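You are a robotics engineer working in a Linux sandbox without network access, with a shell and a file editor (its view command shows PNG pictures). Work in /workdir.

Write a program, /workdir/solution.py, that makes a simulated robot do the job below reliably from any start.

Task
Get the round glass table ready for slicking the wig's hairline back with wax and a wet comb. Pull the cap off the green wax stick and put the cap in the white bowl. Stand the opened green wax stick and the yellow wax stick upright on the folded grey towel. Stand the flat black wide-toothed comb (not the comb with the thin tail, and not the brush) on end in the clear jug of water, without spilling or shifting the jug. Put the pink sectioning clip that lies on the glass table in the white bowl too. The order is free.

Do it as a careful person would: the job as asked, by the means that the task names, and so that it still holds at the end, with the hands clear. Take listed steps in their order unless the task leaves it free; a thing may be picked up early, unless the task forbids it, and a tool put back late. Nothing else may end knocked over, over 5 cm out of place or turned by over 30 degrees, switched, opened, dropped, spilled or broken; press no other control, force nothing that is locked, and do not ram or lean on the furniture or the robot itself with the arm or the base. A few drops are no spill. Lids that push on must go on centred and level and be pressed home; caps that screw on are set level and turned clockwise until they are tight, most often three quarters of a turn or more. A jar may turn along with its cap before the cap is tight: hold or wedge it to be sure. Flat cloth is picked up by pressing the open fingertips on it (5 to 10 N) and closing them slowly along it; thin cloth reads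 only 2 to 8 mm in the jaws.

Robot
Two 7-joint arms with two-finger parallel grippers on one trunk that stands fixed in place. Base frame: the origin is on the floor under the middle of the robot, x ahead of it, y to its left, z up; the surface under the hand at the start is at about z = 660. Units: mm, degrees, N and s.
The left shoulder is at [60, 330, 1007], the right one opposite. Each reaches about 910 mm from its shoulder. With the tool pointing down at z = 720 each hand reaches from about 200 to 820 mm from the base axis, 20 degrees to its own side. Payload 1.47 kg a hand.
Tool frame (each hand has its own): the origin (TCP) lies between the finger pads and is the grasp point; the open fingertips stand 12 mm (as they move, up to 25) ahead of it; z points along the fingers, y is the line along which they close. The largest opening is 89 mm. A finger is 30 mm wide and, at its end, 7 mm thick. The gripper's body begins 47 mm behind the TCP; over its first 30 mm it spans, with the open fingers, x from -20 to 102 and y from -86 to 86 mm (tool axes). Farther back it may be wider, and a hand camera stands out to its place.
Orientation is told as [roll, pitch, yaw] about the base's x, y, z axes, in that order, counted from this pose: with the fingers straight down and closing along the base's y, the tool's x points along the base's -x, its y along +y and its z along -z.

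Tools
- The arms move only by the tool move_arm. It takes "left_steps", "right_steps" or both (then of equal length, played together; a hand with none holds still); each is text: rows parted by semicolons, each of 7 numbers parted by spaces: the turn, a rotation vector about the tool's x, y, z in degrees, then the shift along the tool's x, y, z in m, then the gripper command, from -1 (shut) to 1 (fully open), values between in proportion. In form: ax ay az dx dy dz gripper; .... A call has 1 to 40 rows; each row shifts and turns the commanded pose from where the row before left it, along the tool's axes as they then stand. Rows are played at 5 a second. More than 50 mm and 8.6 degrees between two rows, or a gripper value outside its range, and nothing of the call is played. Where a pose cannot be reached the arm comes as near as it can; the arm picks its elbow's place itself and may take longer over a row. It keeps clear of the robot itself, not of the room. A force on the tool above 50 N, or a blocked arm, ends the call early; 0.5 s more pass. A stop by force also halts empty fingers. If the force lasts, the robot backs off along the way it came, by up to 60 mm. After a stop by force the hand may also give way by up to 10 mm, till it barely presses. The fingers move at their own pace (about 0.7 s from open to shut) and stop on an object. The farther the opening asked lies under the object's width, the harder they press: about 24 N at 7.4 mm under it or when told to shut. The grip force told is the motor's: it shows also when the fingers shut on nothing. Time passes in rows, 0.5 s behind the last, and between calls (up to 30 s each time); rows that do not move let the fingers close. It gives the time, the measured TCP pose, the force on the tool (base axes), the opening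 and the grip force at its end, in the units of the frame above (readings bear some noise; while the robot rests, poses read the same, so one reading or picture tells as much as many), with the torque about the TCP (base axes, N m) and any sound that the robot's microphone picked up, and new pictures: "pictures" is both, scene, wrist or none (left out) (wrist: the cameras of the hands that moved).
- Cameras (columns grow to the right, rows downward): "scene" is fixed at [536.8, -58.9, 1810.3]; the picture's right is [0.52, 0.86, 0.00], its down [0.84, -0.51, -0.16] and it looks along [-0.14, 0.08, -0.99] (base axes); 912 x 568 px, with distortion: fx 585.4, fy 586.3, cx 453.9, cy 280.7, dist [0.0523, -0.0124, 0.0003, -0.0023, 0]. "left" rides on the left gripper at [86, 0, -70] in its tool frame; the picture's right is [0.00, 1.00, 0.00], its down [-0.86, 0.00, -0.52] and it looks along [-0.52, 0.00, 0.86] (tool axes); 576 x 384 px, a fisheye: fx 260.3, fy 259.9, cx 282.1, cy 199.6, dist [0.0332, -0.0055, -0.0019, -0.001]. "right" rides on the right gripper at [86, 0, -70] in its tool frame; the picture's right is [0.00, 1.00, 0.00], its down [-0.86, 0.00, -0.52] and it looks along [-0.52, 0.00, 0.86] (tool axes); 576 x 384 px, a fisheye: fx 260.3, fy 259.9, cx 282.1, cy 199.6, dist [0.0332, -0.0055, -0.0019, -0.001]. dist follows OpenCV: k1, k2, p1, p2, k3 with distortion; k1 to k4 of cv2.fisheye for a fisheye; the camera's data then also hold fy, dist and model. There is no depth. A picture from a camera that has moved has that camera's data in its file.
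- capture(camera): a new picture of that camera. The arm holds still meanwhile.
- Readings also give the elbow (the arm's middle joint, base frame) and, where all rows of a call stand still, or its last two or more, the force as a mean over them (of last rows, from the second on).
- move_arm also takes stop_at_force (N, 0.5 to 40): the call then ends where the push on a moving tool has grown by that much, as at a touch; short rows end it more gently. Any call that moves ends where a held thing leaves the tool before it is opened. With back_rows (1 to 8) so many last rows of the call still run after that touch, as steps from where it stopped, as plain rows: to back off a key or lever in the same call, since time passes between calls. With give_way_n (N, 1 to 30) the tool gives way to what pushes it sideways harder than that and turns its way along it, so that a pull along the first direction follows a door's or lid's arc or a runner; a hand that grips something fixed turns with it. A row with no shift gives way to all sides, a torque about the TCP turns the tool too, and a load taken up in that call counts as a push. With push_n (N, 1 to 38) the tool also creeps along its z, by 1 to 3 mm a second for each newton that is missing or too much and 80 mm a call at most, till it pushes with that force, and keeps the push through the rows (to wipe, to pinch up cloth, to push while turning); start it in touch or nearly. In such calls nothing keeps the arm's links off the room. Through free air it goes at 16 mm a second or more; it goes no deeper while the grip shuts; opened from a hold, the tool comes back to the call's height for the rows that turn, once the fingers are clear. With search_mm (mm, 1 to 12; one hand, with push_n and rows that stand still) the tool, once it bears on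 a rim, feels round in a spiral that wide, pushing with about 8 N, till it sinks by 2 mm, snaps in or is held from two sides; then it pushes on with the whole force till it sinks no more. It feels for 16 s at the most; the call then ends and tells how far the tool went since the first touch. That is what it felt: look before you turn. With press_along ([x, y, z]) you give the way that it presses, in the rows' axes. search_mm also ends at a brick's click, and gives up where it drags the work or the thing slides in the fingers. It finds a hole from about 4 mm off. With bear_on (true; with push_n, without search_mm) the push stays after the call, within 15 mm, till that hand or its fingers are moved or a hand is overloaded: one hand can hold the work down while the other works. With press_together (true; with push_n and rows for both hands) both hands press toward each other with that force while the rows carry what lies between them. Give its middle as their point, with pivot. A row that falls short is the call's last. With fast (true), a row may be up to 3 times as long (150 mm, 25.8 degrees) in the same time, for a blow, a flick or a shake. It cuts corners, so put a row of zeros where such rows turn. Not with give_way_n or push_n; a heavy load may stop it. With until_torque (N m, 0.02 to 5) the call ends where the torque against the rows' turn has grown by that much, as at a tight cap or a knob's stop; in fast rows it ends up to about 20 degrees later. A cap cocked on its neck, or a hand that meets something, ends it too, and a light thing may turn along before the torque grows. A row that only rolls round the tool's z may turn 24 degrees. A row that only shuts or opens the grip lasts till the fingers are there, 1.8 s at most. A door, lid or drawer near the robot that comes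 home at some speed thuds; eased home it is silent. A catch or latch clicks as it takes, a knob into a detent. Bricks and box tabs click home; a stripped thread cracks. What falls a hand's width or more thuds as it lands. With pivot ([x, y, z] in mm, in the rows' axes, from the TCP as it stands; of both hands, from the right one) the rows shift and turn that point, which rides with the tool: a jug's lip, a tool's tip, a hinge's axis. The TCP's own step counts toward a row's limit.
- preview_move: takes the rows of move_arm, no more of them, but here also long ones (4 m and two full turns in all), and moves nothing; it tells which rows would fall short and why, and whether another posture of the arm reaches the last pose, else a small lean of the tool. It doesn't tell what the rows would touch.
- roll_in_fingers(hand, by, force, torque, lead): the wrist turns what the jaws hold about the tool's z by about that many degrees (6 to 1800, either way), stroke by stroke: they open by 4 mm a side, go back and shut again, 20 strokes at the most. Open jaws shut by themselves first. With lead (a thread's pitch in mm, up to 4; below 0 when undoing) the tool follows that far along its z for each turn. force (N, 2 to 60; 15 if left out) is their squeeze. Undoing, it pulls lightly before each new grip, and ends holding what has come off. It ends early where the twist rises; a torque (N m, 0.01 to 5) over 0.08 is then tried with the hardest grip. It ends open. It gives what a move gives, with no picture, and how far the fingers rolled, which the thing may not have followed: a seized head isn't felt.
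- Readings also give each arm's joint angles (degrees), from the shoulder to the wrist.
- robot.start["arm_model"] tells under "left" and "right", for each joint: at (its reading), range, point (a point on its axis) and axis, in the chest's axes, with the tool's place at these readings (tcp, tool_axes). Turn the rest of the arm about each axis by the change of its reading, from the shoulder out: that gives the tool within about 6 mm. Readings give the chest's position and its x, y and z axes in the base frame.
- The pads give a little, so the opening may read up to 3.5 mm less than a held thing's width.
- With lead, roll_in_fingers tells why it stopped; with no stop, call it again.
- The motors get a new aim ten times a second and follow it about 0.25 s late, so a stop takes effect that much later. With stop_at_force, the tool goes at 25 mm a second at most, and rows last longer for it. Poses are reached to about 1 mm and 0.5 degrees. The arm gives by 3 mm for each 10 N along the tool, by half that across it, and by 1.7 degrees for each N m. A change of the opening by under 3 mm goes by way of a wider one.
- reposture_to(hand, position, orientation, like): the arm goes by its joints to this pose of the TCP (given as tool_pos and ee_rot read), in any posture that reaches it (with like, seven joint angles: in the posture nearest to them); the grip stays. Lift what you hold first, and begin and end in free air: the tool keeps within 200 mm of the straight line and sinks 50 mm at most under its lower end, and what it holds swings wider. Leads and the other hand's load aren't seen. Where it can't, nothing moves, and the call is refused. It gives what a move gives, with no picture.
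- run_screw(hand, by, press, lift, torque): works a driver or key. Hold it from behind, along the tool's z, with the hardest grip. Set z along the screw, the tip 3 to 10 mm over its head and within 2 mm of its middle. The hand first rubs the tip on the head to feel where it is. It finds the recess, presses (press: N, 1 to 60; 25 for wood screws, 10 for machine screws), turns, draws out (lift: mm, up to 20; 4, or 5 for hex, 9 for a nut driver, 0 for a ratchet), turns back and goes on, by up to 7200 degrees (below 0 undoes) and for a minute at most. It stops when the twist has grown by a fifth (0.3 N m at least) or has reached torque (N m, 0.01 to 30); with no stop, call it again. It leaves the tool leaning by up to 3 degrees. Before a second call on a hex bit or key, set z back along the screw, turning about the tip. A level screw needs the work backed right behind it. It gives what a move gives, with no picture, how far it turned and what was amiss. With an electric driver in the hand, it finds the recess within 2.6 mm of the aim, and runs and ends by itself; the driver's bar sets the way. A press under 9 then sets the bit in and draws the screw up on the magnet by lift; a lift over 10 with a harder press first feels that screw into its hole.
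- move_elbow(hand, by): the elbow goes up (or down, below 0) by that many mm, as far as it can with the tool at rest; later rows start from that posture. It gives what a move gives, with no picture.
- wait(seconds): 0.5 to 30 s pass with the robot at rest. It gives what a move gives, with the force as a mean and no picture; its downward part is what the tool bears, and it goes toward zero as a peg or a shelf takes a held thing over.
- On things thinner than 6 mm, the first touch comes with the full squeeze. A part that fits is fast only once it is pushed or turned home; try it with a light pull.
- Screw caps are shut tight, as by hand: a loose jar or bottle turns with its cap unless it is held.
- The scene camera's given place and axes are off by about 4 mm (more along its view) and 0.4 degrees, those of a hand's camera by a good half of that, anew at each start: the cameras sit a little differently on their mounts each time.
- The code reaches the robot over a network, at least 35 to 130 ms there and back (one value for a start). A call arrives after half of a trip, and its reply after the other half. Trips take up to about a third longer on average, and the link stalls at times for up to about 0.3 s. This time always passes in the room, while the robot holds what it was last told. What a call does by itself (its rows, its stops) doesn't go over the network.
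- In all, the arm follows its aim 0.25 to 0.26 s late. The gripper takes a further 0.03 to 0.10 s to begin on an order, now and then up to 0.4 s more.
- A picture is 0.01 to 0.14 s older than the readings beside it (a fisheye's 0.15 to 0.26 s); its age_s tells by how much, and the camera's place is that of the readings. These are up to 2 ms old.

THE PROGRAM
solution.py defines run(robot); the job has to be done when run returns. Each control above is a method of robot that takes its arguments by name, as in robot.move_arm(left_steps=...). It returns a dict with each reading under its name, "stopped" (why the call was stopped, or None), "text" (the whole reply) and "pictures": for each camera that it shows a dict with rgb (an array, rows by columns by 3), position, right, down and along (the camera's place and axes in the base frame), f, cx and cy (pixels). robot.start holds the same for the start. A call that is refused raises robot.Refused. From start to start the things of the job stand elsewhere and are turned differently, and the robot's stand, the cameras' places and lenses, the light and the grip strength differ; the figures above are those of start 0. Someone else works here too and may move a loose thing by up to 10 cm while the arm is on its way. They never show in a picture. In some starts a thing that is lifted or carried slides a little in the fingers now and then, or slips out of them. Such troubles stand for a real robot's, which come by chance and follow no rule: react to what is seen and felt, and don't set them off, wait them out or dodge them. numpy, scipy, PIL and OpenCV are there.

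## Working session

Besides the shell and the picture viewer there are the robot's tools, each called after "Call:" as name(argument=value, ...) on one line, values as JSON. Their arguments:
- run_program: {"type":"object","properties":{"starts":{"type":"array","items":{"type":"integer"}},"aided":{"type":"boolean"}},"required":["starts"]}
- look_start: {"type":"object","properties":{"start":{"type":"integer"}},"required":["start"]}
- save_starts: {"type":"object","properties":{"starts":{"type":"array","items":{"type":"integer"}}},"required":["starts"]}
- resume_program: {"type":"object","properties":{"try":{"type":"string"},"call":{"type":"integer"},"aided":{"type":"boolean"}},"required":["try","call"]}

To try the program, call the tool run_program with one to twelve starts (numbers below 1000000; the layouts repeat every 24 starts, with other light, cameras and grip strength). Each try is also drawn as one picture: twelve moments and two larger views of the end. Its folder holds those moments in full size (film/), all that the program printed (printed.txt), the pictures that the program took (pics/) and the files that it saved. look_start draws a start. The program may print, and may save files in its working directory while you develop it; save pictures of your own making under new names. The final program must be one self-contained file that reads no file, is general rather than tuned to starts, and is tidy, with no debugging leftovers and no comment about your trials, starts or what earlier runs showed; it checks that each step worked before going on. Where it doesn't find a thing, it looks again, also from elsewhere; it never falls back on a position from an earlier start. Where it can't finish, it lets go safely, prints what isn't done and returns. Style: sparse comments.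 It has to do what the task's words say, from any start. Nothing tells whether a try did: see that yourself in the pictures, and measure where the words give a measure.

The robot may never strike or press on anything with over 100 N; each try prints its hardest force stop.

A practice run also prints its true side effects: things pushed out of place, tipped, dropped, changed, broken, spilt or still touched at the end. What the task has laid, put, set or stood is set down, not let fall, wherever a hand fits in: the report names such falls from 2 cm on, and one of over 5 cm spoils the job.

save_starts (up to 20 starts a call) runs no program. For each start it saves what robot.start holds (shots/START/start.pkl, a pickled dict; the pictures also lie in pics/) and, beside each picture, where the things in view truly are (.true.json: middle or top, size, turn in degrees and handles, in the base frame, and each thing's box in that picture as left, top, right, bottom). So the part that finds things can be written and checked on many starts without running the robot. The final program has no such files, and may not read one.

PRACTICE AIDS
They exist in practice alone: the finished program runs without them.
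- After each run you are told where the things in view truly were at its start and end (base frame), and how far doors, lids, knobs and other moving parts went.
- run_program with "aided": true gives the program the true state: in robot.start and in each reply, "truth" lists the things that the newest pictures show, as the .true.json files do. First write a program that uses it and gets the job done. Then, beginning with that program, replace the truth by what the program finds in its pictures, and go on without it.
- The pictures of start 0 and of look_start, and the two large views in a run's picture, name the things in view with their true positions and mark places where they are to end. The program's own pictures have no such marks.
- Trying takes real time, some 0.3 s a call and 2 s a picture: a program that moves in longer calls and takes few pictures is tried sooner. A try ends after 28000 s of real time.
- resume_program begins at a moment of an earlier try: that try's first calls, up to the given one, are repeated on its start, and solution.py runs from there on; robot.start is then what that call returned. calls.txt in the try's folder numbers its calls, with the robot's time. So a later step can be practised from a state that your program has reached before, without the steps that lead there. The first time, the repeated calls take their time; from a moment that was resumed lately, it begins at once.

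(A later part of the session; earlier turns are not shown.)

```bash
cd /workdir; ls; wc -l src/* dev/*; cat src/a_geom.py src/b_arm.py
```

```text
dev
out
pics
runs
shots
solution.py
src
start0
   85 src/a_geom.py
  217 src/b_arm.py
  112 src/d_body.py
  228 src/e_plan.py
   14 dev/am.py
   23 dev/cam.py
   75 dev/kin0.py
   15 dev/layouts.py
   20 dev/layouts_db.py
    4 dev/m1.py
   13 dev/mont.py
   18 dev/plantest.py
  824 total
"""Readies the glass table for slicking back a wig's hairline.

Units are mm and degrees in the base frame; poses are 4 x 4 matrices.
"""
from dataclasses import dataclass
from itertools import product

import cv2
import numpy as np
from scipy import ndimage
from scipy.spatial.transform import Rotation

TABLE = 660.0
TOWEL_TOP = TABLE + 55
HANDS = ("left", "right")
OPEN = 88.8


# ---------------------------------------------------------------- geometry

def rz(angle):
    c, s = np.cos(np.radians(angle)), np.sin(np.radians(angle))
    o, z = np.ones_like(c), np.zeros_like(c)
    return np.stack([c, -s, z, s, c, z, z, z, o], -1).reshape(np.shape(angle) + (3, 3))


def ry(angle):
    c, s = np.cos(np.radians(angle)), np.sin(np.radians(angle))
    o, z = np.ones_like(c), np.zeros_like(c)
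    return np.stack([c, z, s, z, o, z, -s, z, c], -1).reshape(np.shape(angle) + (3, 3))


def frame(origin=(0, 0, 0), axes=np.eye(3)):
    origin, axes = np.asarray(origin, float), np.asarray(axes, float)
    pose = np.zeros(np.broadcast_shapes(origin.shape[:-1], axes.shape[:-2]) + (4, 4))
    pose[..., :3, :3], pose[..., :3, 3], pose[..., 3, 3] = axes, origin, 1
    return pose


def carried(pose, points):
    return np.asarray(points, float) @ np.swapaxes(pose[..., :3, :3], -1, -2) + pose[..., None, :3, 3]


def raised(pose, height):
    pose = pose.copy()
    pose[..., 2, 3] += height
    return pose


def backed(pose, distance):
    return pose @ frame((0, 0, -distance))


def pointing(heading, tilt):
    """Tool axes with the fingers tilted from straight down toward the heading, the camera's side."""
    return rz(heading) @ ry(-tilt) @ np.diag([1.0, -1, -1])


def heading_of(vector):
    return np.degrees(np.arctan2(vector[..., 1], vector[..., 0]))


def wrap(angle):
    return (angle + 180) % 360 - 180


def turn(a, b):
    return Rotation.from_matrix(b[..., :3, :3] @ np.swapaxes(a[..., :3, :3], -1, -2)).as_rotvec()


def apart(a, b):
    return (np.linalg.norm(b[..., :3, 3] - a[..., :3, 3], axis=-1),
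            np.degrees(np.linalg.norm(turn(a, b), axis=-1)))


def between(a, b, shares):
    spin, shift = turn(a, b), b[..., :3, 3] - a[..., :3, 3]
    return [frame(a[..., :3, 3] + s * shift, Rotation.from_rotvec(s * spin).as_matrix() @ a[..., :3, :3])
            for s in shares]


def hinge(excess, unit):
    return (np.maximum(excess, 0) / unit) ** 2


# ---------------------------------------------------------------- arm model

UPPER_ARM, FOREARM, WRIST = np.array([[52.5, 0, 293], [-77.5, 0, 342.5], [-76, 0, 97]])
HAND_LENGTH = 149.8
TOOL_ZERO = np.diag([-1.0, 1, -1])
FINGER_BALLS = 10


def fingertip(gap):
    return np.sqrt(55 ** 2 - (gap / 2 - 8.9) ** 2) - 30


def hand_balls(gap):
    """Balls (x, y, z, radius) that cover the hand in the tool frame, the fingers first."""
    tip, y = fingertip(gap), gap / 2
    sides = (-1, 1)
    balls = [(x, s * (y + 3), tip - back, 9) for s in sides for x in (-8, 8) for back in (8, 24)]
    balls += [(0, s * (y + 12), tip - 44, 17) for s in sides]
    balls += [(0, s * (y + 26), tip - 61, 18) for s in sides]
    balls += [(0, s * b, z, r) for s in sides for b, z, r in ((48, -78, 20), (24, -72, 28), (12, -115, 38))]
    balls += [(-38, 0, -90, 22), (-38, 0, -115, 22), (88, 0, -72, 25), (60, 0, -108, 16),
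              (0, 0, -160, 44), (0, 0, -205, 46), (0, 0, -250, 50)]
    return np.array(balls, float)


def placed(pose, balls):
    centres = carried(pose, balls[..., :3])
    return np.concatenate([centres, np.broadcast_to(balls[..., 3:], centres.shape[:-1] + (1,))], -1)


class Arm:
    def __init__(self, hand, start):
        model = start["arm_model"][hand]
        self.sense = np.sign(model["axis"][0][2])
        self.shoulder = np.add(model["point"][0], start["chest position"])
        self.low, self.high = np.array(model["range"]).T

    def chain(self, q):
        axes = [rz(self.sense * q[..., 0])]
        for j in range(1, 7):
            axes.append(axes[-1] @ (ry(q[..., j]) if j % 2 else rz(self.sense * q[..., j])))
        elbow = self.shoulder + axes[2] @ UPPER_ARM
        wrist = elbow + axes[3] @ FOREARM
        tcp = wrist + axes[5] @ WRIST + axes[6][..., 2] * HAND_LENGTH
        return axes, elbow, wrist, frame(tcp, axes[6] * [-1, -1, 1])

    def tool(self, q):
        return self.chain(q)[3]

    def postures(self, pose):
        """All joint solutions for a pose, sampled along the last joint."""
        q7 = np.arange(-168.0, 169, 8)
        hand = pose[:3, :3] @ rz(180 - self.sense * q7)
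        span = pose[:3, 3] - pose[:3, 2] * HAND_LENGTH - hand @ WRIST - self.shoulder
        a, b = np.linalg.norm(UPPER_ARM), np.linalg.norm(FOREARM)
        straight = np.arctan2(UPPER_ARM[0], UPPER_ARM[2]) - np.arctan2(FOREARM[0], FOREARM[2])
        found = []
        with np.errstate(invalid="ignore"):
            q4 = np.degrees(straight + np.arccos(((span ** 2).sum(-1) - a * a - b * b) / (2 * a * b)))
            at_elbow = ry(-q4) @ UPPER_ARM + FOREARM
            at_hand = np.einsum("nji,nj->ni", hand, span)
            for wrist_side, shoulder_side in product((1, -1), repeat=2):
                bend = np.arccos(at_elbow[:, 2] / np.hypot(at_hand[:, 0], at_hand[:, 2]))
                q6 = wrap(np.degrees(wrist_side * bend - np.arctan2(at_hand[:, 0], at_hand[:, 2])))
                q5 = wrap(heading_of(at_elbow) - heading_of(np.einsum("nij,nj->ni", ry(q6), at_hand)))
                upper = hand @ ry(-q6) @ rz(-q5) @ ry(-q4)
                q1 = heading_of(shoulder_side * upper[:, :, 2])
                q2 = shoulder_side * np.degrees(np.arccos(upper[:, 2, 2]))
                q3 = heading_of(shoulder_side * upper[:, 2] * [-1, 1, 0])
                found.append(np.stack([self.sense * q1, q2, self.sense * q3, q4, self.sense * q5, q6, q7], -1))
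            q = np.concatenate(found)
            return q[((q > self.low + 10) & (q < self.high - 10)).all(1)]

    def track(self, q, pose):
        """The least joint motion that brings the tool to a nearby pose."""
        for _ in range(2):
            axes, elbow, wrist, tool = self.chain(q)
            tcp = tool[:, :3, 3]
            spins = np.stack([r[..., 1] if j % 2 else self.sense * r[..., 2] for j, r in enumerate(axes)], 1)
            levers = np.stack([tcp - p for p in [self.shoulder] * 3 + [elbow, wrist, wrist, tcp]], 1)
            jacobian = np.concatenate([np.cross(spins, levers), 200 * spins], -1)
            error = np.concatenate([pose[:, :3, 3] - tcp, 200 * turn(tool, pose)], -1)
            square = np.swapaxes(jacobian, 1, 2) @ jacobian + 100 * np.eye(6)
            q = q + np.degrees(jacobian @ np.linalg.solve(square, error[..., None]))[..., 0]
        return q

    def balls(self, q, gap):
        axes, elbow, wrist, tool = self.chain(q)
        along, across = axes[3][..., 2], axes[5][..., 1]
        links = [(wrist + s * 30 * across, 48) for s in (-1, 1)]
        links += [(wrist - d * along, 60) for d in (80, 160, 240)]
        links += [(elbow, 75), ((elbow + self.shoulder) / 2, 65)]
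        links = np.stack([np.concatenate([p, np.full(p.shape[:-1] + (1,), r)], -1) for p, r in links], -2)
        return np.concatenate([placed(tool, hand_balls(gap)), links], -2)

    def strain(self, q):
        margin = np.minimum(q - self.low, self.high - q)
        margin[..., 3] = np.minimum(2 * margin[..., 3], 2 * (q[..., 3] - 28))
        elbow = self.chain(q)[1]
        return (hinge(35 - margin, 18).sum(-1) + 100 * (margin.min(-1) < 7)
                + hinge(1080 - elbow[..., 2], 120) + hinge(np.abs(q[..., [0, 2, 4]]) - 50, 110).sum(-1))


# ---------------------------------------------------------------- things and free room

# Each thing's long axis in its own frame, its radius round that axis and its height above it.
SHAPES = {
    "green": ((0, 0, 23), (0, 0, 100), 25, 24),
    "yellow": ((0, 0, 23), (0, 0, 92), 24, 23),
    "cap": ((0, 0, 12), (0, 0, 22), 26, 25),
    "clip": ((-48, 0, 8), (48, 0, 8), 9, 14),
    "comb": ((-85, 0, 3), (85, 0, 3), 24, 16),
    "bowl": ((0, 0, 0), (0, 0, 50), 66, 7),
    "jug": ((0, 0, 0), (0, 0, 100), 76, 15),
    "bottle": ((0, 0, 0), (0, 0, 150), 32, 30),
}
TOWEL_HALF = (119, 88)
PLATE_HALF, PLATE_TOP = (152, 452), 741


def load_balls(name):
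    a, b, radius, _ = SHAPES[name]
    return np.c_[np.linspace(a, b, 4), np.full(4, radius)]


class Room:
    """Upright blocks with rounded corners, and the balls of the other arm."""

    def __init__(self, things, arms, other_arm):
        blocks = {"table": (0, 0, 0, 3000, 3000, 0, TABLE), "plate": (0, 0, 0, *PLATE_HALF, 0, PLATE_TOP),
                  "mast": (-115, 0, 0, 0, 0, 30, 3000)}
        for hand, arm in arms.items():
            blocks[hand] = (*arm.shoulder[:2], 0, 0, 0, 65, arm.shoulder[2] + 60)
        for name, pose in things.items():
            if name == "towel":
                blocks[name] = (*pose[:2, 3], heading_of(pose[:, 0]), *TOWEL_HALF, 0, TOWEL_TOP + 2)
            else:
                a, b = carried(pose, SHAPES[name][:2])
                radius, height = SHAPES[name][2:]
                blocks[name] = (*(a + b)[:2] / 2, heading_of(b - a), np.hypot(*(b - a)[:2]) / 2, 0,
                                radius, max(a[2], b[2]) + height)
        self.names = np.array(list(blocks))
        self.blocks = np.array(list(blocks.values()), np.float32).T
        self.other_arm = other_arm

    def distances(self, balls):
        x, y, heading, half_x, half_y, radius, top = self.blocks
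        balls = balls.astype(np.float32)[..., None]
        dx, dy = balls[..., 0, :] - x, balls[..., 1, :] - y
        c, s = np.cos(np.radians(heading)), np.sin(np.radians(heading))
        u, v = np.abs(c * dx + s * dy) - half_x, np.abs(c * dy - s * dx) - half_y
        side = np.hypot(np.maximum(u, 0), np.maximum(v, 0)) - radius
        return np.hypot(np.maximum(side, 0), np.maximum(balls[..., 2, :] - top, 0)) - balls[..., 3, :]

    def clearance(self, balls, touching=()):
        """The least free space round a hand's or arm's balls; the fingers may meet what they are touching."""
        free = self.distances(balls)
        free[..., :FINGER_BALLS, np.isin(self.names, ("table", *touching))] = np.inf
        free[..., self.names == "table"] += 8
        if balls.shape[-2] > len(hand_balls(0)):
            free[..., -2:, np.isin(self.names, HANDS)] = np.inf
        return np.minimum(free.min((-1, -2)), self.from_other_arm(balls[..., FINGER_BALLS:, :]))

    def from_other_arm(self, balls):
        other = self.other_arm[FINGER_BALLS:]
        square = (balls[..., :3] ** 2).sum(-1)[..., None] + (other[:, :3] ** 2).sum(-1)
        distance = np.sqrt(np.maximum(square - 2 * balls[..., :3] @ other[:, :3].T, 0))
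        return (distance - balls[..., 3:] - other[:, 3]).min((-1, -2))


def crowding(clearance):
    return hinge(30 - clearance, 10) + 3 * np.maximum(8 - clearance, 0) + 30 * (clearance < 0)


@dataclass
class Leg:
    """A straight stretch of the tool's way, for many candidates at once."""
    end: np.ndarray
    gap: float
    touching: tuple = ()
    load: np.ndarray = None
    steps: int = 3


def rate(arm, room, q, legs):
    """Plays legs from the postures q; gives each candidate's cost and last posture."""
    strain, cost = 0, 0
    for leg in legs:
        free = np.inf
        for pose in between(arm.tool(q), leg.end, np.arange(1, leg.steps + 1) / leg.steps):
            before, q = q, arm.track(q, pose)
            short = apart(arm.tool(q), pose)[0]
            strain = np.maximum(strain, arm.strain(q) + 100 * (short > 4)
                                + hinge(np.abs(q - before).max(-1) - 25, 10))
            free = np.minimum(free, room.clearance(arm.balls(q, leg.gap), leg.touching))
            if leg.load is not None:
                load = placed(pose, leg.load)
                free = np.minimum(free, np.minimum(room.distances(load).min((-1, -2)), room.from_other_arm(load)))
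        cost = cost + crowding(free)
    return cost + strain, q


def good_postures(arm, room, pose, gap, touching=(), count=3):
    """A few unlike postures that reach a pose with room to spare, as (cost, joints)."""
    q = arm.postures(pose)
    if not len(q):
        return []
    cost = arm.strain(q) + crowding(room.clearance(arm.balls(q, gap), touching))
    best = []
    for i in np.argsort(cost):
        if cost[i] < 60 and all(np.abs(q[i] - other).max() > 40 for _, other in best):
            best.append((cost[i], q[i]))
            if len(best) == count:
                break
    return best
```

```bash
cd /workdir; cat src/d_body.py src/e_plan.py
```

```text
# ---------------------------------------------------------------- moving the robot

HOME = np.array([-25.0, -50, 0, 145, 0, 65, 0])
RAISED = np.array([0.0, -35, 0, 115, 0, 85, 0])


class Mishap(Exception):
    """A step went wrong; the job looks again and goes on from what it finds."""


class Body:
    def __init__(self, robot):
        self.robot, self.reading = robot, robot.start
        self.arms = {hand: Arm(hand, robot.start) for hand in HANDS}
        self.aim = {hand: self.pose(hand) for hand in HANDS}
        self.opening = {hand: self.gap(hand) for hand in HANDS}

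    def pose(self, hand):
        axes = Rotation.from_euler("xyz", self.reading[f"{hand}_ee_rot"], degrees=True).as_matrix()
        return frame(self.reading[f"{hand}_tool_pos"], axes @ TOOL_ZERO)

    def joints(self, hand):
        return np.array(self.reading[f"{hand}_joint angles"], float)

    def gap(self, hand):
        return self.reading[f"{hand}_finger_gap"]

    def room(self, things, hand, other_joints=None):
        other = other_hand(hand)
        joints = self.joints(other) if other_joints is None else other_joints
        return Room(things, self.arms, self.arms[other].balls(joints, self.gap(other)))

    def rows(self, hand, poses, pace):
        rows, now = [], self.aim[hand]
        for pose in poses:
            distance, angle = apart(now, pose)
            count = int(max(1, np.ceil(distance / pace), np.ceil(angle / min(8, pace / 4))))
            for step in between(now, pose, np.arange(1, count + 1) / count):
                change = np.linalg.inv(now) @ step
                rows.append([*Rotation.from_matrix(change[:3, :3]).as_rotvec(degrees=True), *change[:3, 3] / 1000])
                now = step
        return rows

    def steps(self, hand, rows):
        grip = np.clip(2 * self.opening[hand] / OPEN - 1, -1, 1)
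        return {f"{hand}_steps": "; ".join(" ".join(f"{v:.6f}" for v in (*row, grip)) for row in rows)}

    def in_reach(self, hand, *poses):
        reply = self.robot.preview_move(**self.steps(hand, self.rows(hand, poses, 60)[:40]))
        return "fall short" not in reply["text"]

    def glide(self, hand, *poses, pace=30, touch=None):
        """Moves straight from pose to pose; tells whether it got there unhindered."""
        rows = self.rows(hand, poses, pace) + ([] if touch else [[0] * 6] * 2)
        options = {"stop_at_force": touch} if touch else {}
        for first in range(0, len(rows), 40):
            self.reading = self.robot.move_arm(**self.steps(hand, rows[first:first + 40]), **options)
            if self.reading["stopped"]:
                break
        distance, angle = apart(self.pose(hand), poses[-1])
        arrived = not self.reading["stopped"] and distance < 5 and angle < 2.5
        self.aim[hand] = poses[-1] if arrived else self.pose(hand)
        return arrived

    def grip(self, hand, opening):
        self.opening[hand] = opening
        self.reading = self.robot.move_arm(**self.steps(hand, [[0] * 6] * 2))
        return self.gap(hand)

    def routes(self, hand, goal, things):
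        """Joint routes to a posture, the roomiest first, as (cost, postures)."""
        arm, room, start = self.arms[hand], self.room(things, hand), self.joints(hand)
        upright = [np.r_[q[0], RAISED[1], q[2], RAISED[3], q[4:]] for q in (start, goal)]
        rated = []
        for via in ([], [HOME], [RAISED], upright[:1], upright[1:], upright, [upright[0], RAISED, upright[1]]):
            stops = [start, *via, goal]
            way = np.concatenate([np.linspace(a, b, 16) for a, b in zip(stops, stops[1:])])
            balls = arm.balls(way, self.opening[hand])
            free = np.minimum(room.clearance(balls), off_table_clearance(balls))
            rated.append((crowding(free.min() - 25) + 0.3 * len(via), stops))
        return sorted(rated, key=lambda route: route[0])

    def swing(self, hand, goal, things):
        """Takes an empty hand to a posture by its joints, in stretches short enough to foresee."""
        stops = self.routes(hand, goal, things)[0][1]
        for a, b in zip(stops, stops[1:]):
            count = int(np.ceil(np.abs(b - a).max() / 75)) if np.abs(b - a).max() > 6 else 0
            for joints in np.linspace(a, b, count + 1)[1:]:
                pose = self.arms[hand].tool(joints)
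                try:
                    self.reading = self.robot.reposture_to(
                        hand=hand, position=pose[:3, 3].tolist(), like=joints.tolist(),
                        orientation=Rotation.from_matrix(pose[:3, :3] @ TOOL_ZERO).as_euler("xyz", True).tolist())
                except self.robot.Refused:
                    continue
                self.aim[hand] = self.pose(hand)
                if self.reading["stopped"]:
                    raise Mishap(f"the {hand} arm was stopped on its way")
        if apart(self.pose(hand), self.arms[hand].tool(goal))[0] > 80:
            raise Mishap(f"the {hand} arm did not get to its posture")


def other_hand(hand):
    return HANDS[hand == "left"]


def off_table_clearance(balls):
    """Keeps a swinging arm from the furniture that stands beyond its working space."""
    reach = np.hypot(balls[..., 0], balls[..., 1] * 1.05) + balls[..., 3]
    return (960 - reach).min(-1)


# ---------------------------------------------------------------- grasps, goals and plans

HEADINGS = np.arange(-180.0, 180, 15)
STICKS = ("green", "yellow")
HOME_OF = {"green": "towel", "yellow": "towel", "cap": "bowl", "clip": "bowl", "comb": "jug"}
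RIM = {"towel": TOWEL_TOP, "bowl": TABLE + 57, "jug": TABLE + 115}
FLOOR = TABLE + 4
CAP_SEAT = 89
# Opening for the approach, the range that a good hold reads, and the opening that lets go.
JAWS = {"green": (OPEN, 41, 48, 62), "yellow": (OPEN, 41, 48, 62), "cap": (74, 30, 52, 55),
        "clip": (42, 8, 23, 22), "comb": (54, 15, 30, 42)}
STAND_OFF = 75
HOVER = 930
LEVELS = (765, 815, 870, 915)
COMFORTABLE, HOPELESS = 9, 80


def upright(pose):
    return pose[2, 2] > 0.94


def pinch(point, axes, width):
    """The tool pose whose lowest fingertip corner just clears the surface that the point lies on."""
    lowest = 15 * abs(axes[2, 0]) - fingertip(width) * axes[2, 2]
    pads = axes[:, 2] * (fingertip(width) - 5) * [1, 1, 0]
    return frame(point - pads + (0, 0, lowest + 0.8), axes)


def around(point, axes, depth=5):
    return frame(point - depth * axes[:, 2], axes)


def grasps(name, pose):
    """Ways to take a thing, as (cost, tool pose, the thing's pose turned to suit that grasp)."""
    origin, found = pose[:3, 3], []
    if name in ("clip", "comb"):
        ends, spot, width = ((0, 180), (25, 0, 0), 12) if name == "clip" else ((0,), (63, 0, 0), 24)
        for end, side, tilt in product(ends, (0, 180), (-30, -20, -10, 0, 10, 20, 30)):
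            turned = pose @ frame(axes=rz(end))
            axes = pointing(heading_of(turned[:, 0]) + side, tilt)
            found.append((hinge(abs(tilt), 22), pinch(carried(turned, [spot])[0], axes, width), turned))
    elif upright(pose):
        tilts, height = ((-15, 0, 15, 30), 24) if name == "cap" else ((0, 15, 30, 45, 60), 75)
        for heading, tilt in product(HEADINGS, tilts):
            found.append((hinge(abs(tilt - 25), 30), around(origin + (0, 0, height), pointing(heading, tilt)),
                          frame(origin, rz(heading))))
    else:
        heading = heading_of(pose[:, 2])
        middle = carried(pose, [(0, 0, 17 if name == "cap" else 62)])[0]
        for side, tilt in product((0, 180), (-45, -30, -15, 0, 15, 30, 45)):
            tool = around(middle + (0, 0, 5), pointing(heading + side, tilt), 2)
            held = frame(middle - (0, 0, 24), rz(heading + side)) if name == "cap" else pose
            found.append((hinge(abs(tilt), 40), tool, held))
    return found


def goals(name, things):
    """Poses in which a thing may be let go, as (cost, pose)."""
    home = things[HOME_OF[name]]
    centre, found = np.r_[home[:2, 3], FLOOR], []
    if name in STICKS:
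        others = [things[n][:2, 3] for n in things if n in HOME_OF and n != name]
        for along, across in product((-70, -55, -25, 0, 25, 55, 70), (-28, 0, 28)):
            spot = np.r_[carried(home, [(along, across, 0)])[0, :2], TOWEL_TOP]
            near = min(np.linalg.norm(spot[:2] - other) for other in others)
            cost = hinge(abs(abs(along) - 55), 18) + hinge(abs(across), 35) + hinge(110 - near, 15)
            found += [(cost, frame(spot, rz(heading))) for heading in HEADINGS if cost < 12]
    elif name == "cap":
        taken = offset_in_bowl("clip", things)
        for heading, side, lean in product(HEADINGS, (-1, 1), (-15, 0, 15)):
            offset = rz(heading)[:, 0] * side * 13
            cost = hinge(abs(lean), 25) + (0 if taken is None else hinge(offset[:2] @ taken + 220, 50))
            found.append((cost, frame(centre + offset + (0, 0, abs(lean) / 2.4), rz(heading) @ ry(lean))))
    elif name == "clip":
        taken = offset_in_bowl("cap", things)
        for heading, side in product(HEADINGS, (-1, 1)):
            along, across = rz(heading).T[:2]
            aside = 18 if taken is None else max(18, 32 + side * across[:2] @ taken)
            if aside < 34:
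                foot = centre + side * aside * across - along * (np.sqrt(42 ** 2 - (aside + 7) ** 2) - 10)
                found.append((hinge(aside - 18, 3), frame(foot, rz(heading) @ ry(-42)) @ frame((55, 0, 0))))
    else:
        for heading, lean in product(HEADINGS, (10, -10)):
            foot = centre + rz(heading)[:, 0] * lean * 0.9
            found.append((3 * (lean < 0), frame(foot, rz(heading) @ ry(lean - 90)) @ frame((105, 0, -3))))
    return found


def offset_in_bowl(name, things):
    if name in things:
        offset = carried(things[name], SHAPES[name][:2]).mean(0)[:2] - things["bowl"][:2, 3]
        if np.linalg.norm(offset) < 50:
            return offset
    return None


def at_level(name, tool, held, level):
    """The tool raised until the lowest part of what it holds is at that level."""
    ends = carried(tool @ held, SHAPES[name][:2])
    return raised(tool, np.maximum(level + SHAPES[name][2] - ends[..., 2].min(-1), 0))


def hover_over(tool):
    return raised(tool, np.maximum(HOVER - tool[..., 2, 3], 30))


def leaving(name, tool):
    return raised(tool, 70) if HOME_OF[name] == "bowl" else backed(tool, STAND_OFF)


def approach_legs(tool, gap, touching=()):
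    stand_off = backed(tool, STAND_OFF)
    return [Leg(tool, gap, touching, steps=1), Leg(stand_off, gap, touching), Leg(hover_over(stand_off), gap)]


def supports(name, things):
    """What the thing rests on or in, which the fingers may have to touch."""
    spot = things[name][:2, 3]
    return tuple(n for n, size in (("towel", 130), ("bowl", 60)) if np.linalg.norm(things[n][:2, 3] - spot) < size
                 and things[name][2, 3] > TABLE + 2)


def without(things, *names):
    return {name: pose for name, pose in things.items() if name not in names}


def rate_carries(name, arm, room, things, q, held, spent, touching=(), limit=900):
    """Pairs the postures q, holding the thing, with goals; gives (cost, index of q, tool goal, level)."""
    goal_cost, goal = map(np.array, zip(*goals(name, things)))
    home, width, release = HOME_OF[name], JAWS[name][2] - 3, JAWS[name][3]
    tool = goal[None] @ np.linalg.inv(held)[:, None]
    wrist = tool[..., :3, 3] - 247 * tool[..., :3, 2] - arm.shoulder
    levels = np.array([level for level in LEVELS if level > RIM[home] + 30])
    guess = (spent[:, None] + goal_cost + hinge(tool[..., 2, 2] + 0.45, 0.25)
             + crowding(room.clearance(placed(tool, hand_balls(release)), (home,)))
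             + hinge(np.linalg.norm(wrist, axis=-1) - 620, 25)
             + hinge(np.abs(wrap(heading_of(tool[..., 0]) - heading_of(wrist))) - 70, 60))
    guess = guess[..., None] + hinge(levels - levels[0], 90)
    luck = np.random.default_rng(0).exponential(2.5, guess.shape)
    i, j, k = np.unravel_index(np.argsort((guess + luck).ravel())[:limit], guess.shape)
    tool, held, level = tool[i, j], held[i], levels[k]
    load = placed(held, load_balls(name))
    away = leaving(name, tool)
    cost, _ = rate(arm, room, q[i], [
        Leg(at_level(name, arm.tool(q[i]), held, level), width, touching),
        Leg(at_level(name, tool, held, level), width, load=load, steps=8),
        Leg(tool, release, (home,)),
        Leg(away, release, (home,), steps=2),
        Leg(hover_over(away), release, steps=2)])
    return cost + spent[i] + goal_cost[j] + hinge(level - levels[0], 90), i, tool, level


@dataclass
class Grasp:
    cost: float
    hand: str
    tool: np.ndarray
    hover: np.ndarray
    held: np.ndarray = None
    helper: "Grasp" = None


def starts(arm, room, options, gap, touching=()):
    """The best postures for grasps, as (cost, index of the grasp, posture there, posture hovering)."""
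    found = [(cost + strain, index, q) for index, (cost, tool, _) in enumerate(options)
             for strain, q in good_postures(arm, room, tool, gap, touching)]
    if not found:
        return [np.empty(0)] * 4
    _, index, q = map(np.array, zip(*sorted(found, key=lambda entry: entry[0])[:150]))
    cost, hover = rate(arm, room, q, approach_legs(np.array([options[i][1] for i in index]), gap, touching))
    return cost + np.array([options[i][0] for i in index]), index, q, hover


def plan_transfer(body, name, things):
    options, touching, plans = grasps(name, things[name]), supports(name, things), []
    for hand, arm in body.arms.items():
        room = body.room(without(things, name), hand, HOME)
        cost, index, q, hover = starts(arm, room, options, JAWS[name][0], touching)
        if len(cost) and cost.min() < HOPELESS:
            keep = np.argsort(cost)[:40]
            held = np.array([np.linalg.inv(options[i][1]) @ options[i][2] for i in index[keep]])
            total, i, _, _ = rate_carries(name, arm, room, things, q[keep], held, cost[keep], touching)
            best = i[total.argmin()]
            plans.append(Grasp(total.min(), hand, options[index[keep[best]]][1], hover[keep[best]], held[best]))
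    return min(plans, key=lambda plan: plan.cost, default=None)


def pull_legs(tool):
    clear = raised(tool, 45)
    aside = raised(clear, 15)
    aside[..., :2, 3] += 90 * tool[..., :2, 0] / np.linalg.norm(tool[..., :2, 0], axis=-1, keepdims=True)
    return [Leg(clear, 49, steps=1), Leg(aside, 49, steps=2)]


def plan_uncapping(body, things):
    """One hand holds the stick low from one side while the other takes the cap from the opposite side."""
    foot, rest, pairs = things["green"][:3, 3], without(things, "green", "cap"), []
    holds = [(0, around(foot + (0, 0, 60), pointing(heading, tilt), 7), None)
             for heading, tilt in product(HEADINGS, (72, 80))]
    for hand in HANDS:
        cost, index, q, hover = starts(body.arms[hand], body.room(rest, hand, HOME), holds, OPEN)
        unlike = {}
        for i in np.argsort(cost):
            unlike.setdefault(round(heading_of(holds[index[i]][1][:, 2])), i)
        pairs += [(Grasp(cost[i], hand, holds[index[i]][1], hover[i]), q[i], heading)
                  for heading, i in unlike.items() if cost[i] < HOPELESS]
    plans = []
    for hold, holding, heading in sorted(pairs, key=lambda pair: pair[0].cost):
        if plans and hold.cost > min(plan.cost for plan in plans) - 3:
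            break
        hand = other_hand(hold.hand)
        arm, room = body.arms[hand], body.room(rest, hand, holding)
        cap = frame(foot + (0, 0, CAP_SEAT), rz(heading))
        options = [(hinge(-30 - tilt, 10), around(cap[:3, 3] + (0, 0, 24), pointing(heading, tilt)), cap)
                   for tilt in (-30, -40)]
        cost, index, q, hover = starts(arm, room, options, JAWS["cap"][0])
        if not len(cost) or cost.min() > HOPELESS:
            continue
        tools = np.array([options[i][1] for i in index])
        pulling, q = rate(arm, room, q, pull_legs(tools))
        held = np.linalg.inv(tools) @ cap
        total, i, _, _ = rate_carries("cap", arm, body.room(without(things, "cap"), hand, HOME), things,
                                      q, held, hold.cost + cost + pulling, limit=250)
        best = i[total.argmin()]
        plans.append(Grasp(total.min(), hand, tools[best], hover[best], held[best], hold))
    return min(plans, key=lambda plan: plan.cost, default=None)
```

```bash
cd /workdir; cat dev/layouts_db.py dev/plantest.py dev/cam.py dev/mont.py; cat solution.py | tail -80
```

```text
import json,pickle,numpy as np
N={'green':'green hair wax stick','yellow':'yellow hair wax stick','bowl':'tint bowl','towel':'folded hand towel','comb':'wide-tooth comb','jug':'water jug','clip':'sectioning clip','cap':'wax stick cap','bottle':'foam mousse bottle'}
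def truth(i):
    T={}
    for k in (i%24,i%24+24):
        if k<40:
            for c in ['scene','left','right']:
                for t in json.load(open(f'shots/{k}/pics/000_{c}.true.json'))['things']: T.setdefault(t['name'],t)
    return T
def things(i,M):
    T=truth(i);out={}
    for n,full in N.items():
        t=T.get(full)
        if t is None and n=='bottle':
            g=T[N['green']];a=g['yaw']-45;c=np.array(g['centre'])+M['rz'](a)@[276,502,0];t={'centre':c,'yaw':0}
        c=np.array(t['centre'],float);c[2]=749 if n=='cap' else 660;y=t['yaw']
        if n=='jug': c-=10*M['rz'](y)[:,0]
        if n=='comb': y+=180
        out[n]=M['frame'](c,M['rz'](y))
    return out
import pickle,time,sys,glob
import layouts_db as L
M={}
exec(''.join(open(f).read() for f in ['src/a_geom.py','src/b_arm.py','src/d_body.py','src/e_plan.py']),globals())
class R: pass
def desc(T): 
    t=np.degrees(np.arctan2(T[2,0],-T[2,2])); return '%4d/%3d'%(heading_of(np.cross(T[:3,1],[0,0,-1])),t)
for i in map(int,sys.argv[1:]):
    r=R();r.start=pickle.load(open(f'shots/{i}/start.pkl','rb'));b=Body(r);th=L.things(i,globals());out=[];t0=time.time()
    for name in('cap','green','yellow','clip','comb'):
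        p=plan_uncapping(b,th) if name=='cap' else plan_transfer(b,name,th)
        if p is None: out.append(name+' NONE');continue
        arm=b.arms[p.hand];room=b.room(without(th,name),p.hand,HOME)
        _,q=rate(arm,room,p.hover[None],[Leg(backed(p.tool,75)[None],50),Leg(p.tool[None],50)]+(pull_legs(p.tool[None]) if name=='cap' else []))
        c,_,tool,lev=rate_carries(name,arm,room,th,q,p.held[None],np.zeros(1));k=c.argmin()
        th[name]=tool[k]@p.held
        out.append('%s %s %4.1f %s>%s %d'%(name[:4],p.hand[0],p.cost,desc(p.tool),desc(tool[k]),lev[k]))
    print('%2d'%i,' | '.join(out),'%.0fs'%(time.time()-t0),flush=True)
import json,cv2,numpy as np
def load(path):
    d=json.load(open(path[:-4]+'.json')); d['rgb']=cv2.imread(path)[...,::-1].copy(); return d
def project(c,P):
    Q=(np.asarray(P,float)-c['position'])@np.array([c['right'],c['down'],c['along']]).T
    x,y,z=Q[...,0],Q[...,1],Q[...,2]; k=c['dist']
    if c['model']=='fisheye':
        r=np.hypot(x,y)+1e-9; t=np.arctan2(r,z); t2=t*t
        s=t*(1+t2*(k[0]+t2*(k[1]+t2*(k[2]+t2*k[3]))))/r; u,v=x*s,y*s
    else:
        x,y=x/z,y/z; r2=x*x+y*y; s=1+r2*(k[0]+r2*(k[1]+r2*k[4]))
        u=x*s+2*k[2]*x*y+k[3]*(r2+2*x*x); v=y*s+k[2]*(r2+2*y*y)+2*k[3]*x*y
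    return np.stack([u*c['f']+c['cx'],v*c['fy']+c['cy']],-1)
def plane(c,o,a,b,ha,hb,res,grid=10):
    A,B=np.meshgrid(np.arange(-ha,ha+1e-6,res),np.arange(-hb,hb+1e-6,res))
    uv=project(c,np.array(o)+A[...,None]*np.array(a)+B[...,None]*np.array(b)).astype(np.float32)
    im=cv2.remap(c['rgb'],uv[...,0],uv[...,1],cv2.INTER_CUBIC)[...,::-1].copy()
    if grid:
        ov=im.copy()
        for t in np.arange(-(ha//grid)*grid,ha+1,grid): cv2.line(ov,(int(round((t+ha)/res)),0),(int(round((t+ha)/res)),im.shape[0]),(0,255,255) if t%(5*grid)==0 else (255,255,0),1)
        for t in np.arange(-(hb//grid)*grid,hb+1,grid): cv2.line(ov,(0,int(round((t+hb)/res))),(im.shape[1],int(round((t+hb)/res))),(0,255,255) if t%(5*grid)==0 else (255,255,0),1)
        im=cv2.addWeighted(im,.8,ov,.2,0)
    return im
import sys,cv2,numpy as np
def mont(ims,cols,s=1.0):
    ims=[cv2.resize(i,None,fx=s,fy=s,interpolation=cv2.INTER_AREA if s<1 else cv2.INTER_CUBIC) for i in ims]
    h=max(i.shape[0] for i in ims);w=max(i.shape[1] for i in ims)
    ims=[cv2.copyMakeBorder(i if i.ndim==3 else cv2.cvtColor(i,cv2.COLOR_GRAY2BGR),0,h-i.shape[0],0,w-i.shape[1],cv2.BORDER_CONSTANT) for i in ims]
    while len(ims)%cols: ims.append(np.zeros_like(ims[0]))
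    return np.vstack([np.hstack(ims[i:i+cols]) for i in range(0,len(ims),cols)])
if __name__=='__main__':
    out,cols,s=sys.argv[1],int(sys.argv[2]),float(sys.argv[3])
    ims=[]
    for f in sys.argv[4:]:
        im=cv2.imread(f); cv2.putText(im,f.split('/')[-1][:-4],(4,16),0,.55,(0,255,255),1,cv2.LINE_AA); ims.append(im)
    cv2.imwrite(out,mont(ims,cols,s))
        s.s=-1 if h=='left' else 1; s.S=np.array([60,-330*s.s,1007.])
    def fk(s,q):
        q=np.asarray(q,float);R=[rz(s.s*q[...,0])]
        for j in range(1,7): R.append(R[-1]@(ry(q[...,j]) if j%2 else rz(s.s*q[...,j])))
        E=s.S+R[2]@UP_;W=E+R[3]@FORE;F=W+R[5]@WR;P=F+R[6][...,2]*TL
        S=np.broadcast_to(s.S,E.shape)
        ax=np.stack([R[j][...,1] if j%2 else s.s*R[j][...,2] for j in range(7)],-2)
        return np.stack([S,S,S,E,W,W,F],-2),ax,P,R[6]@rz(180),R
    def ik(s,p,Rt,step=5):
        q7=np.arange(-170,171,step,dtype=float)
        R6=Rt@rz(180)@rz(-s.s*q7);v=p-Rt[:,2]*TL-R6@WR-s.S
        a,b=np.linalg.norm(UP_),np.linalg.norm(FORE)
        with np.errstate(invalid='ignore'):
            q4=np.degrees(np.arctan2(UP_[0],UP_[2])-np.arctan2(FORE[0],FORE[2])+np.arccos(((v*v).sum(-1)-a*a-b*b)/(2*a*b)))
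            v4=ry(-q4)@UP_+FORE;v6=np.einsum('nji,nj->ni',R6,v);out=[]
            for sg in(1,-1):
                q6=wrap(np.degrees(-np.arctan2(v6[:,0],v6[:,2])+sg*np.arccos(v4[:,2]/np.hypot(v6[:,0],v6[:,2]))))
                v5=np.einsum('nij,nj->ni',ry(q6),v6);a5=np.degrees(np.arctan2(0,v4[:,0])-np.arctan2(v5[:,1],v5[:,0]))
                R3=R6@ry(-q6)@rz(-a5)@ry(-q4)
                for t in(1,-1):
                    q2=t*np.degrees(np.arccos(R3[:,2,2]));a1=np.degrees(np.arctan2(t*R3[:,1,2],t*R3[:,0,2]));a3=np.degrees(np.arctan2(t*R3[:,2,1],-t*R3[:,2,0]))
                    out.append(np.stack([s.s*a1,q2,s.s*a3,q4,wrap(s.s*a5),q6,q7],-1))
            q=np.concatenate(out)
            return q[((q>LIM[:,0]+3)&(q<LIM[:,1]-3)).all(1)]
    def track(s,q,p,R):
        q=np.array(q,float);_,_,p0,R0_,_=s.fk(q);w=Rot.from_matrix(R@R0_.T).as_rotvec()
        for t in np.linspace(0,1,41)[1:]:
            O,A,P,Rt,_=s.fk(q)
            J=np.concatenate([np.cross(A,P-O),A*200],-1).T
            e=np.r_[p0+(p-p0)*t-P,200*Rot.from_matrix(Rot.from_rotvec(w*t).as_matrix()@R0_@Rt.T).as_rotvec()]
            q+=np.degrees(J.T@np.linalg.solve(J@J.T+25*np.eye(6),e))
        return q
def pose(r,h): return np.array(r[h+'_tool_pos'],float), Rot.from_euler('xyz',r[h+'_ee_rot'],degrees=True).as_matrix()@R0
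def euler(R): return [float(v) for v in Rot.from_matrix(R@R0).as_euler('xyz',degrees=True)]
def rows(p,R,p1,R1,g,step=40,turn=8):
    w=Rot.from_matrix(R.T@R1).as_rotvec()
    n=int(max(1,np.ceil(np.linalg.norm(p1-p)/step),np.ceil(np.degrees(np.linalg.norm(w))/turn)))
    return [' '.join('%.5f'%v for v in [*np.degrees(w/n),*((R@Rot.from_rotvec(w*i/n).as_matrix()).T@(p1-p)/n/1000),g]) for i in range(n)]
class B:
    def __init__(s,robot):
        s.robot=robot;s.r=robot.start;s.A={h:Arm(h) for h in('left','right')};s.g={'left':1,'right':1}
        s.T={t['name']:t for t in robot.start.get('truth',[])}
    def c(s,n): return np.array(s.T[n]['centre'])
    def say(s,tag,h):
        r=s.r;print(tag,h[0],r[h+'_tool_pos'],r[h+'_ee_rot'],'q',[round(v) for v in r[h+'_joint angles']],'F',r[h+'_force'],'gap',r[h+'_finger_gap'],r[h+'_grasp_force'],r['stopped'] or '',r['time'],[l for l in r['text'].split('\n') if not l.startswith(('left_','right_','chest','time')) and 'joints allow' not in l])
    def go(s,h,p1,R1=None,g=None,step=40,still=0,cmp=False,**k):
        p,R=pose(s.r,h);R1=R if R1 is None else R1;p1=np.array(p1,float)
        if g is not None: s.g[h]=g
        if cmp: print('   minnorm',np.round(s.A[h].track(s.r[h+'_joint angles'],p1,R1)))
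        rs=rows(p,R,p1,R1,s.g[h],step)+['0 0 0 0 0 0 %f'%s.g[h]]*still
        s.r=s.robot.move_arm(**{h+'_steps':';'.join(rs)},**k);s.say('go',h)
    def grip(s,h,g,n=2):
        s.g[h]=g;s.r=s.robot.move_arm(**{h+'_steps':';'.join(['0 0 0 0 0 0 %f'%g]*n)});s.say('grip',h)
    def jump(s,h,p,R):
        q=s.A[h].ik(np.array(p,float),R);O=s.A[h].fk(q)[0]
        m=np.minimum(q-LIM[:,0],LIM[:,1]-q);cost=(np.maximum(0,60-m)**2).sum(1)/30-O[:,3,2]/10+np.abs(q[:,[2,4]]).sum(1)/10
        q=q[np.argmin(cost)];print('   like',np.round(q))
        s.r=s.robot.reposture_to(hand=h,position=[float(v) for v in p],orientation=euler(R),like=[float(v) for v in q]);s.say('jump',h)
    def cap(s,c):
        r=s.robot.capture(camera=c);s.T.update({t['name']:t for t in r.get('truth',[])});return r
def G(gap): return gap/44.4-1
def run(robot):
    b=B(robot); Z=np.array([0,0,1.])
    def tr(*ns):
        b.cap('scene');b.cap('left')
        for n in ns: print('  TRUE',n,{k:v for k,v in b.T[n].items() if k in('centre','yaw','tilt','foot_top_z','now')})
    b.jump('right',[400,-400,1000],tool(0,0))
    b.jump('left',[400,250,1000],tool(0,0)); tr('wide-tooth comb')
    c=b.c('wide-tooth comb'); a=b.T['wide-tooth comb']['yaw']; v2=-rz(a)[:,1]
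    az=wrap(a-90); az=az if abs(az)<90 else wrap(az+180)
    R=tool(az,-10); p=np.array([c[0],c[1],666+20.])+10*v2-10*R[:,0]*[1,1,0]
    b.grip('left',G(66)); b.jump('left',p+[60,0,200],R); b.go('left',p-70*R[:,2],R,still=2); b.cap('left'); b.go('left',p-12*Z,R,step=3,stop_at_force=3); b.cap('left')
    p,R=pose(b.r,'left')
    b.go('left',p,R,still=2,push_n=4); p,R=pose(b.r,'left')
    b.go('left',p+[50,-50,0],rz(20)@R,step=5,still=1,push_n=4); tr('wide-tooth comb')
    p,R=pose(b.r,'left'); b.go('left',p+100*Z,R,still=1); tr('wide-tooth comb')
    # knuckle shapes
    b.go('left',[450,150,1000],tool(0,0)); b.jump('left',[500,150,950],tool(-90,100))
    b.jump('right',[500,-100,930],tool(90,0)); b.cap('left'); b.grip('right',G(40)); b.cap('left')
    print(" "*2500)
```

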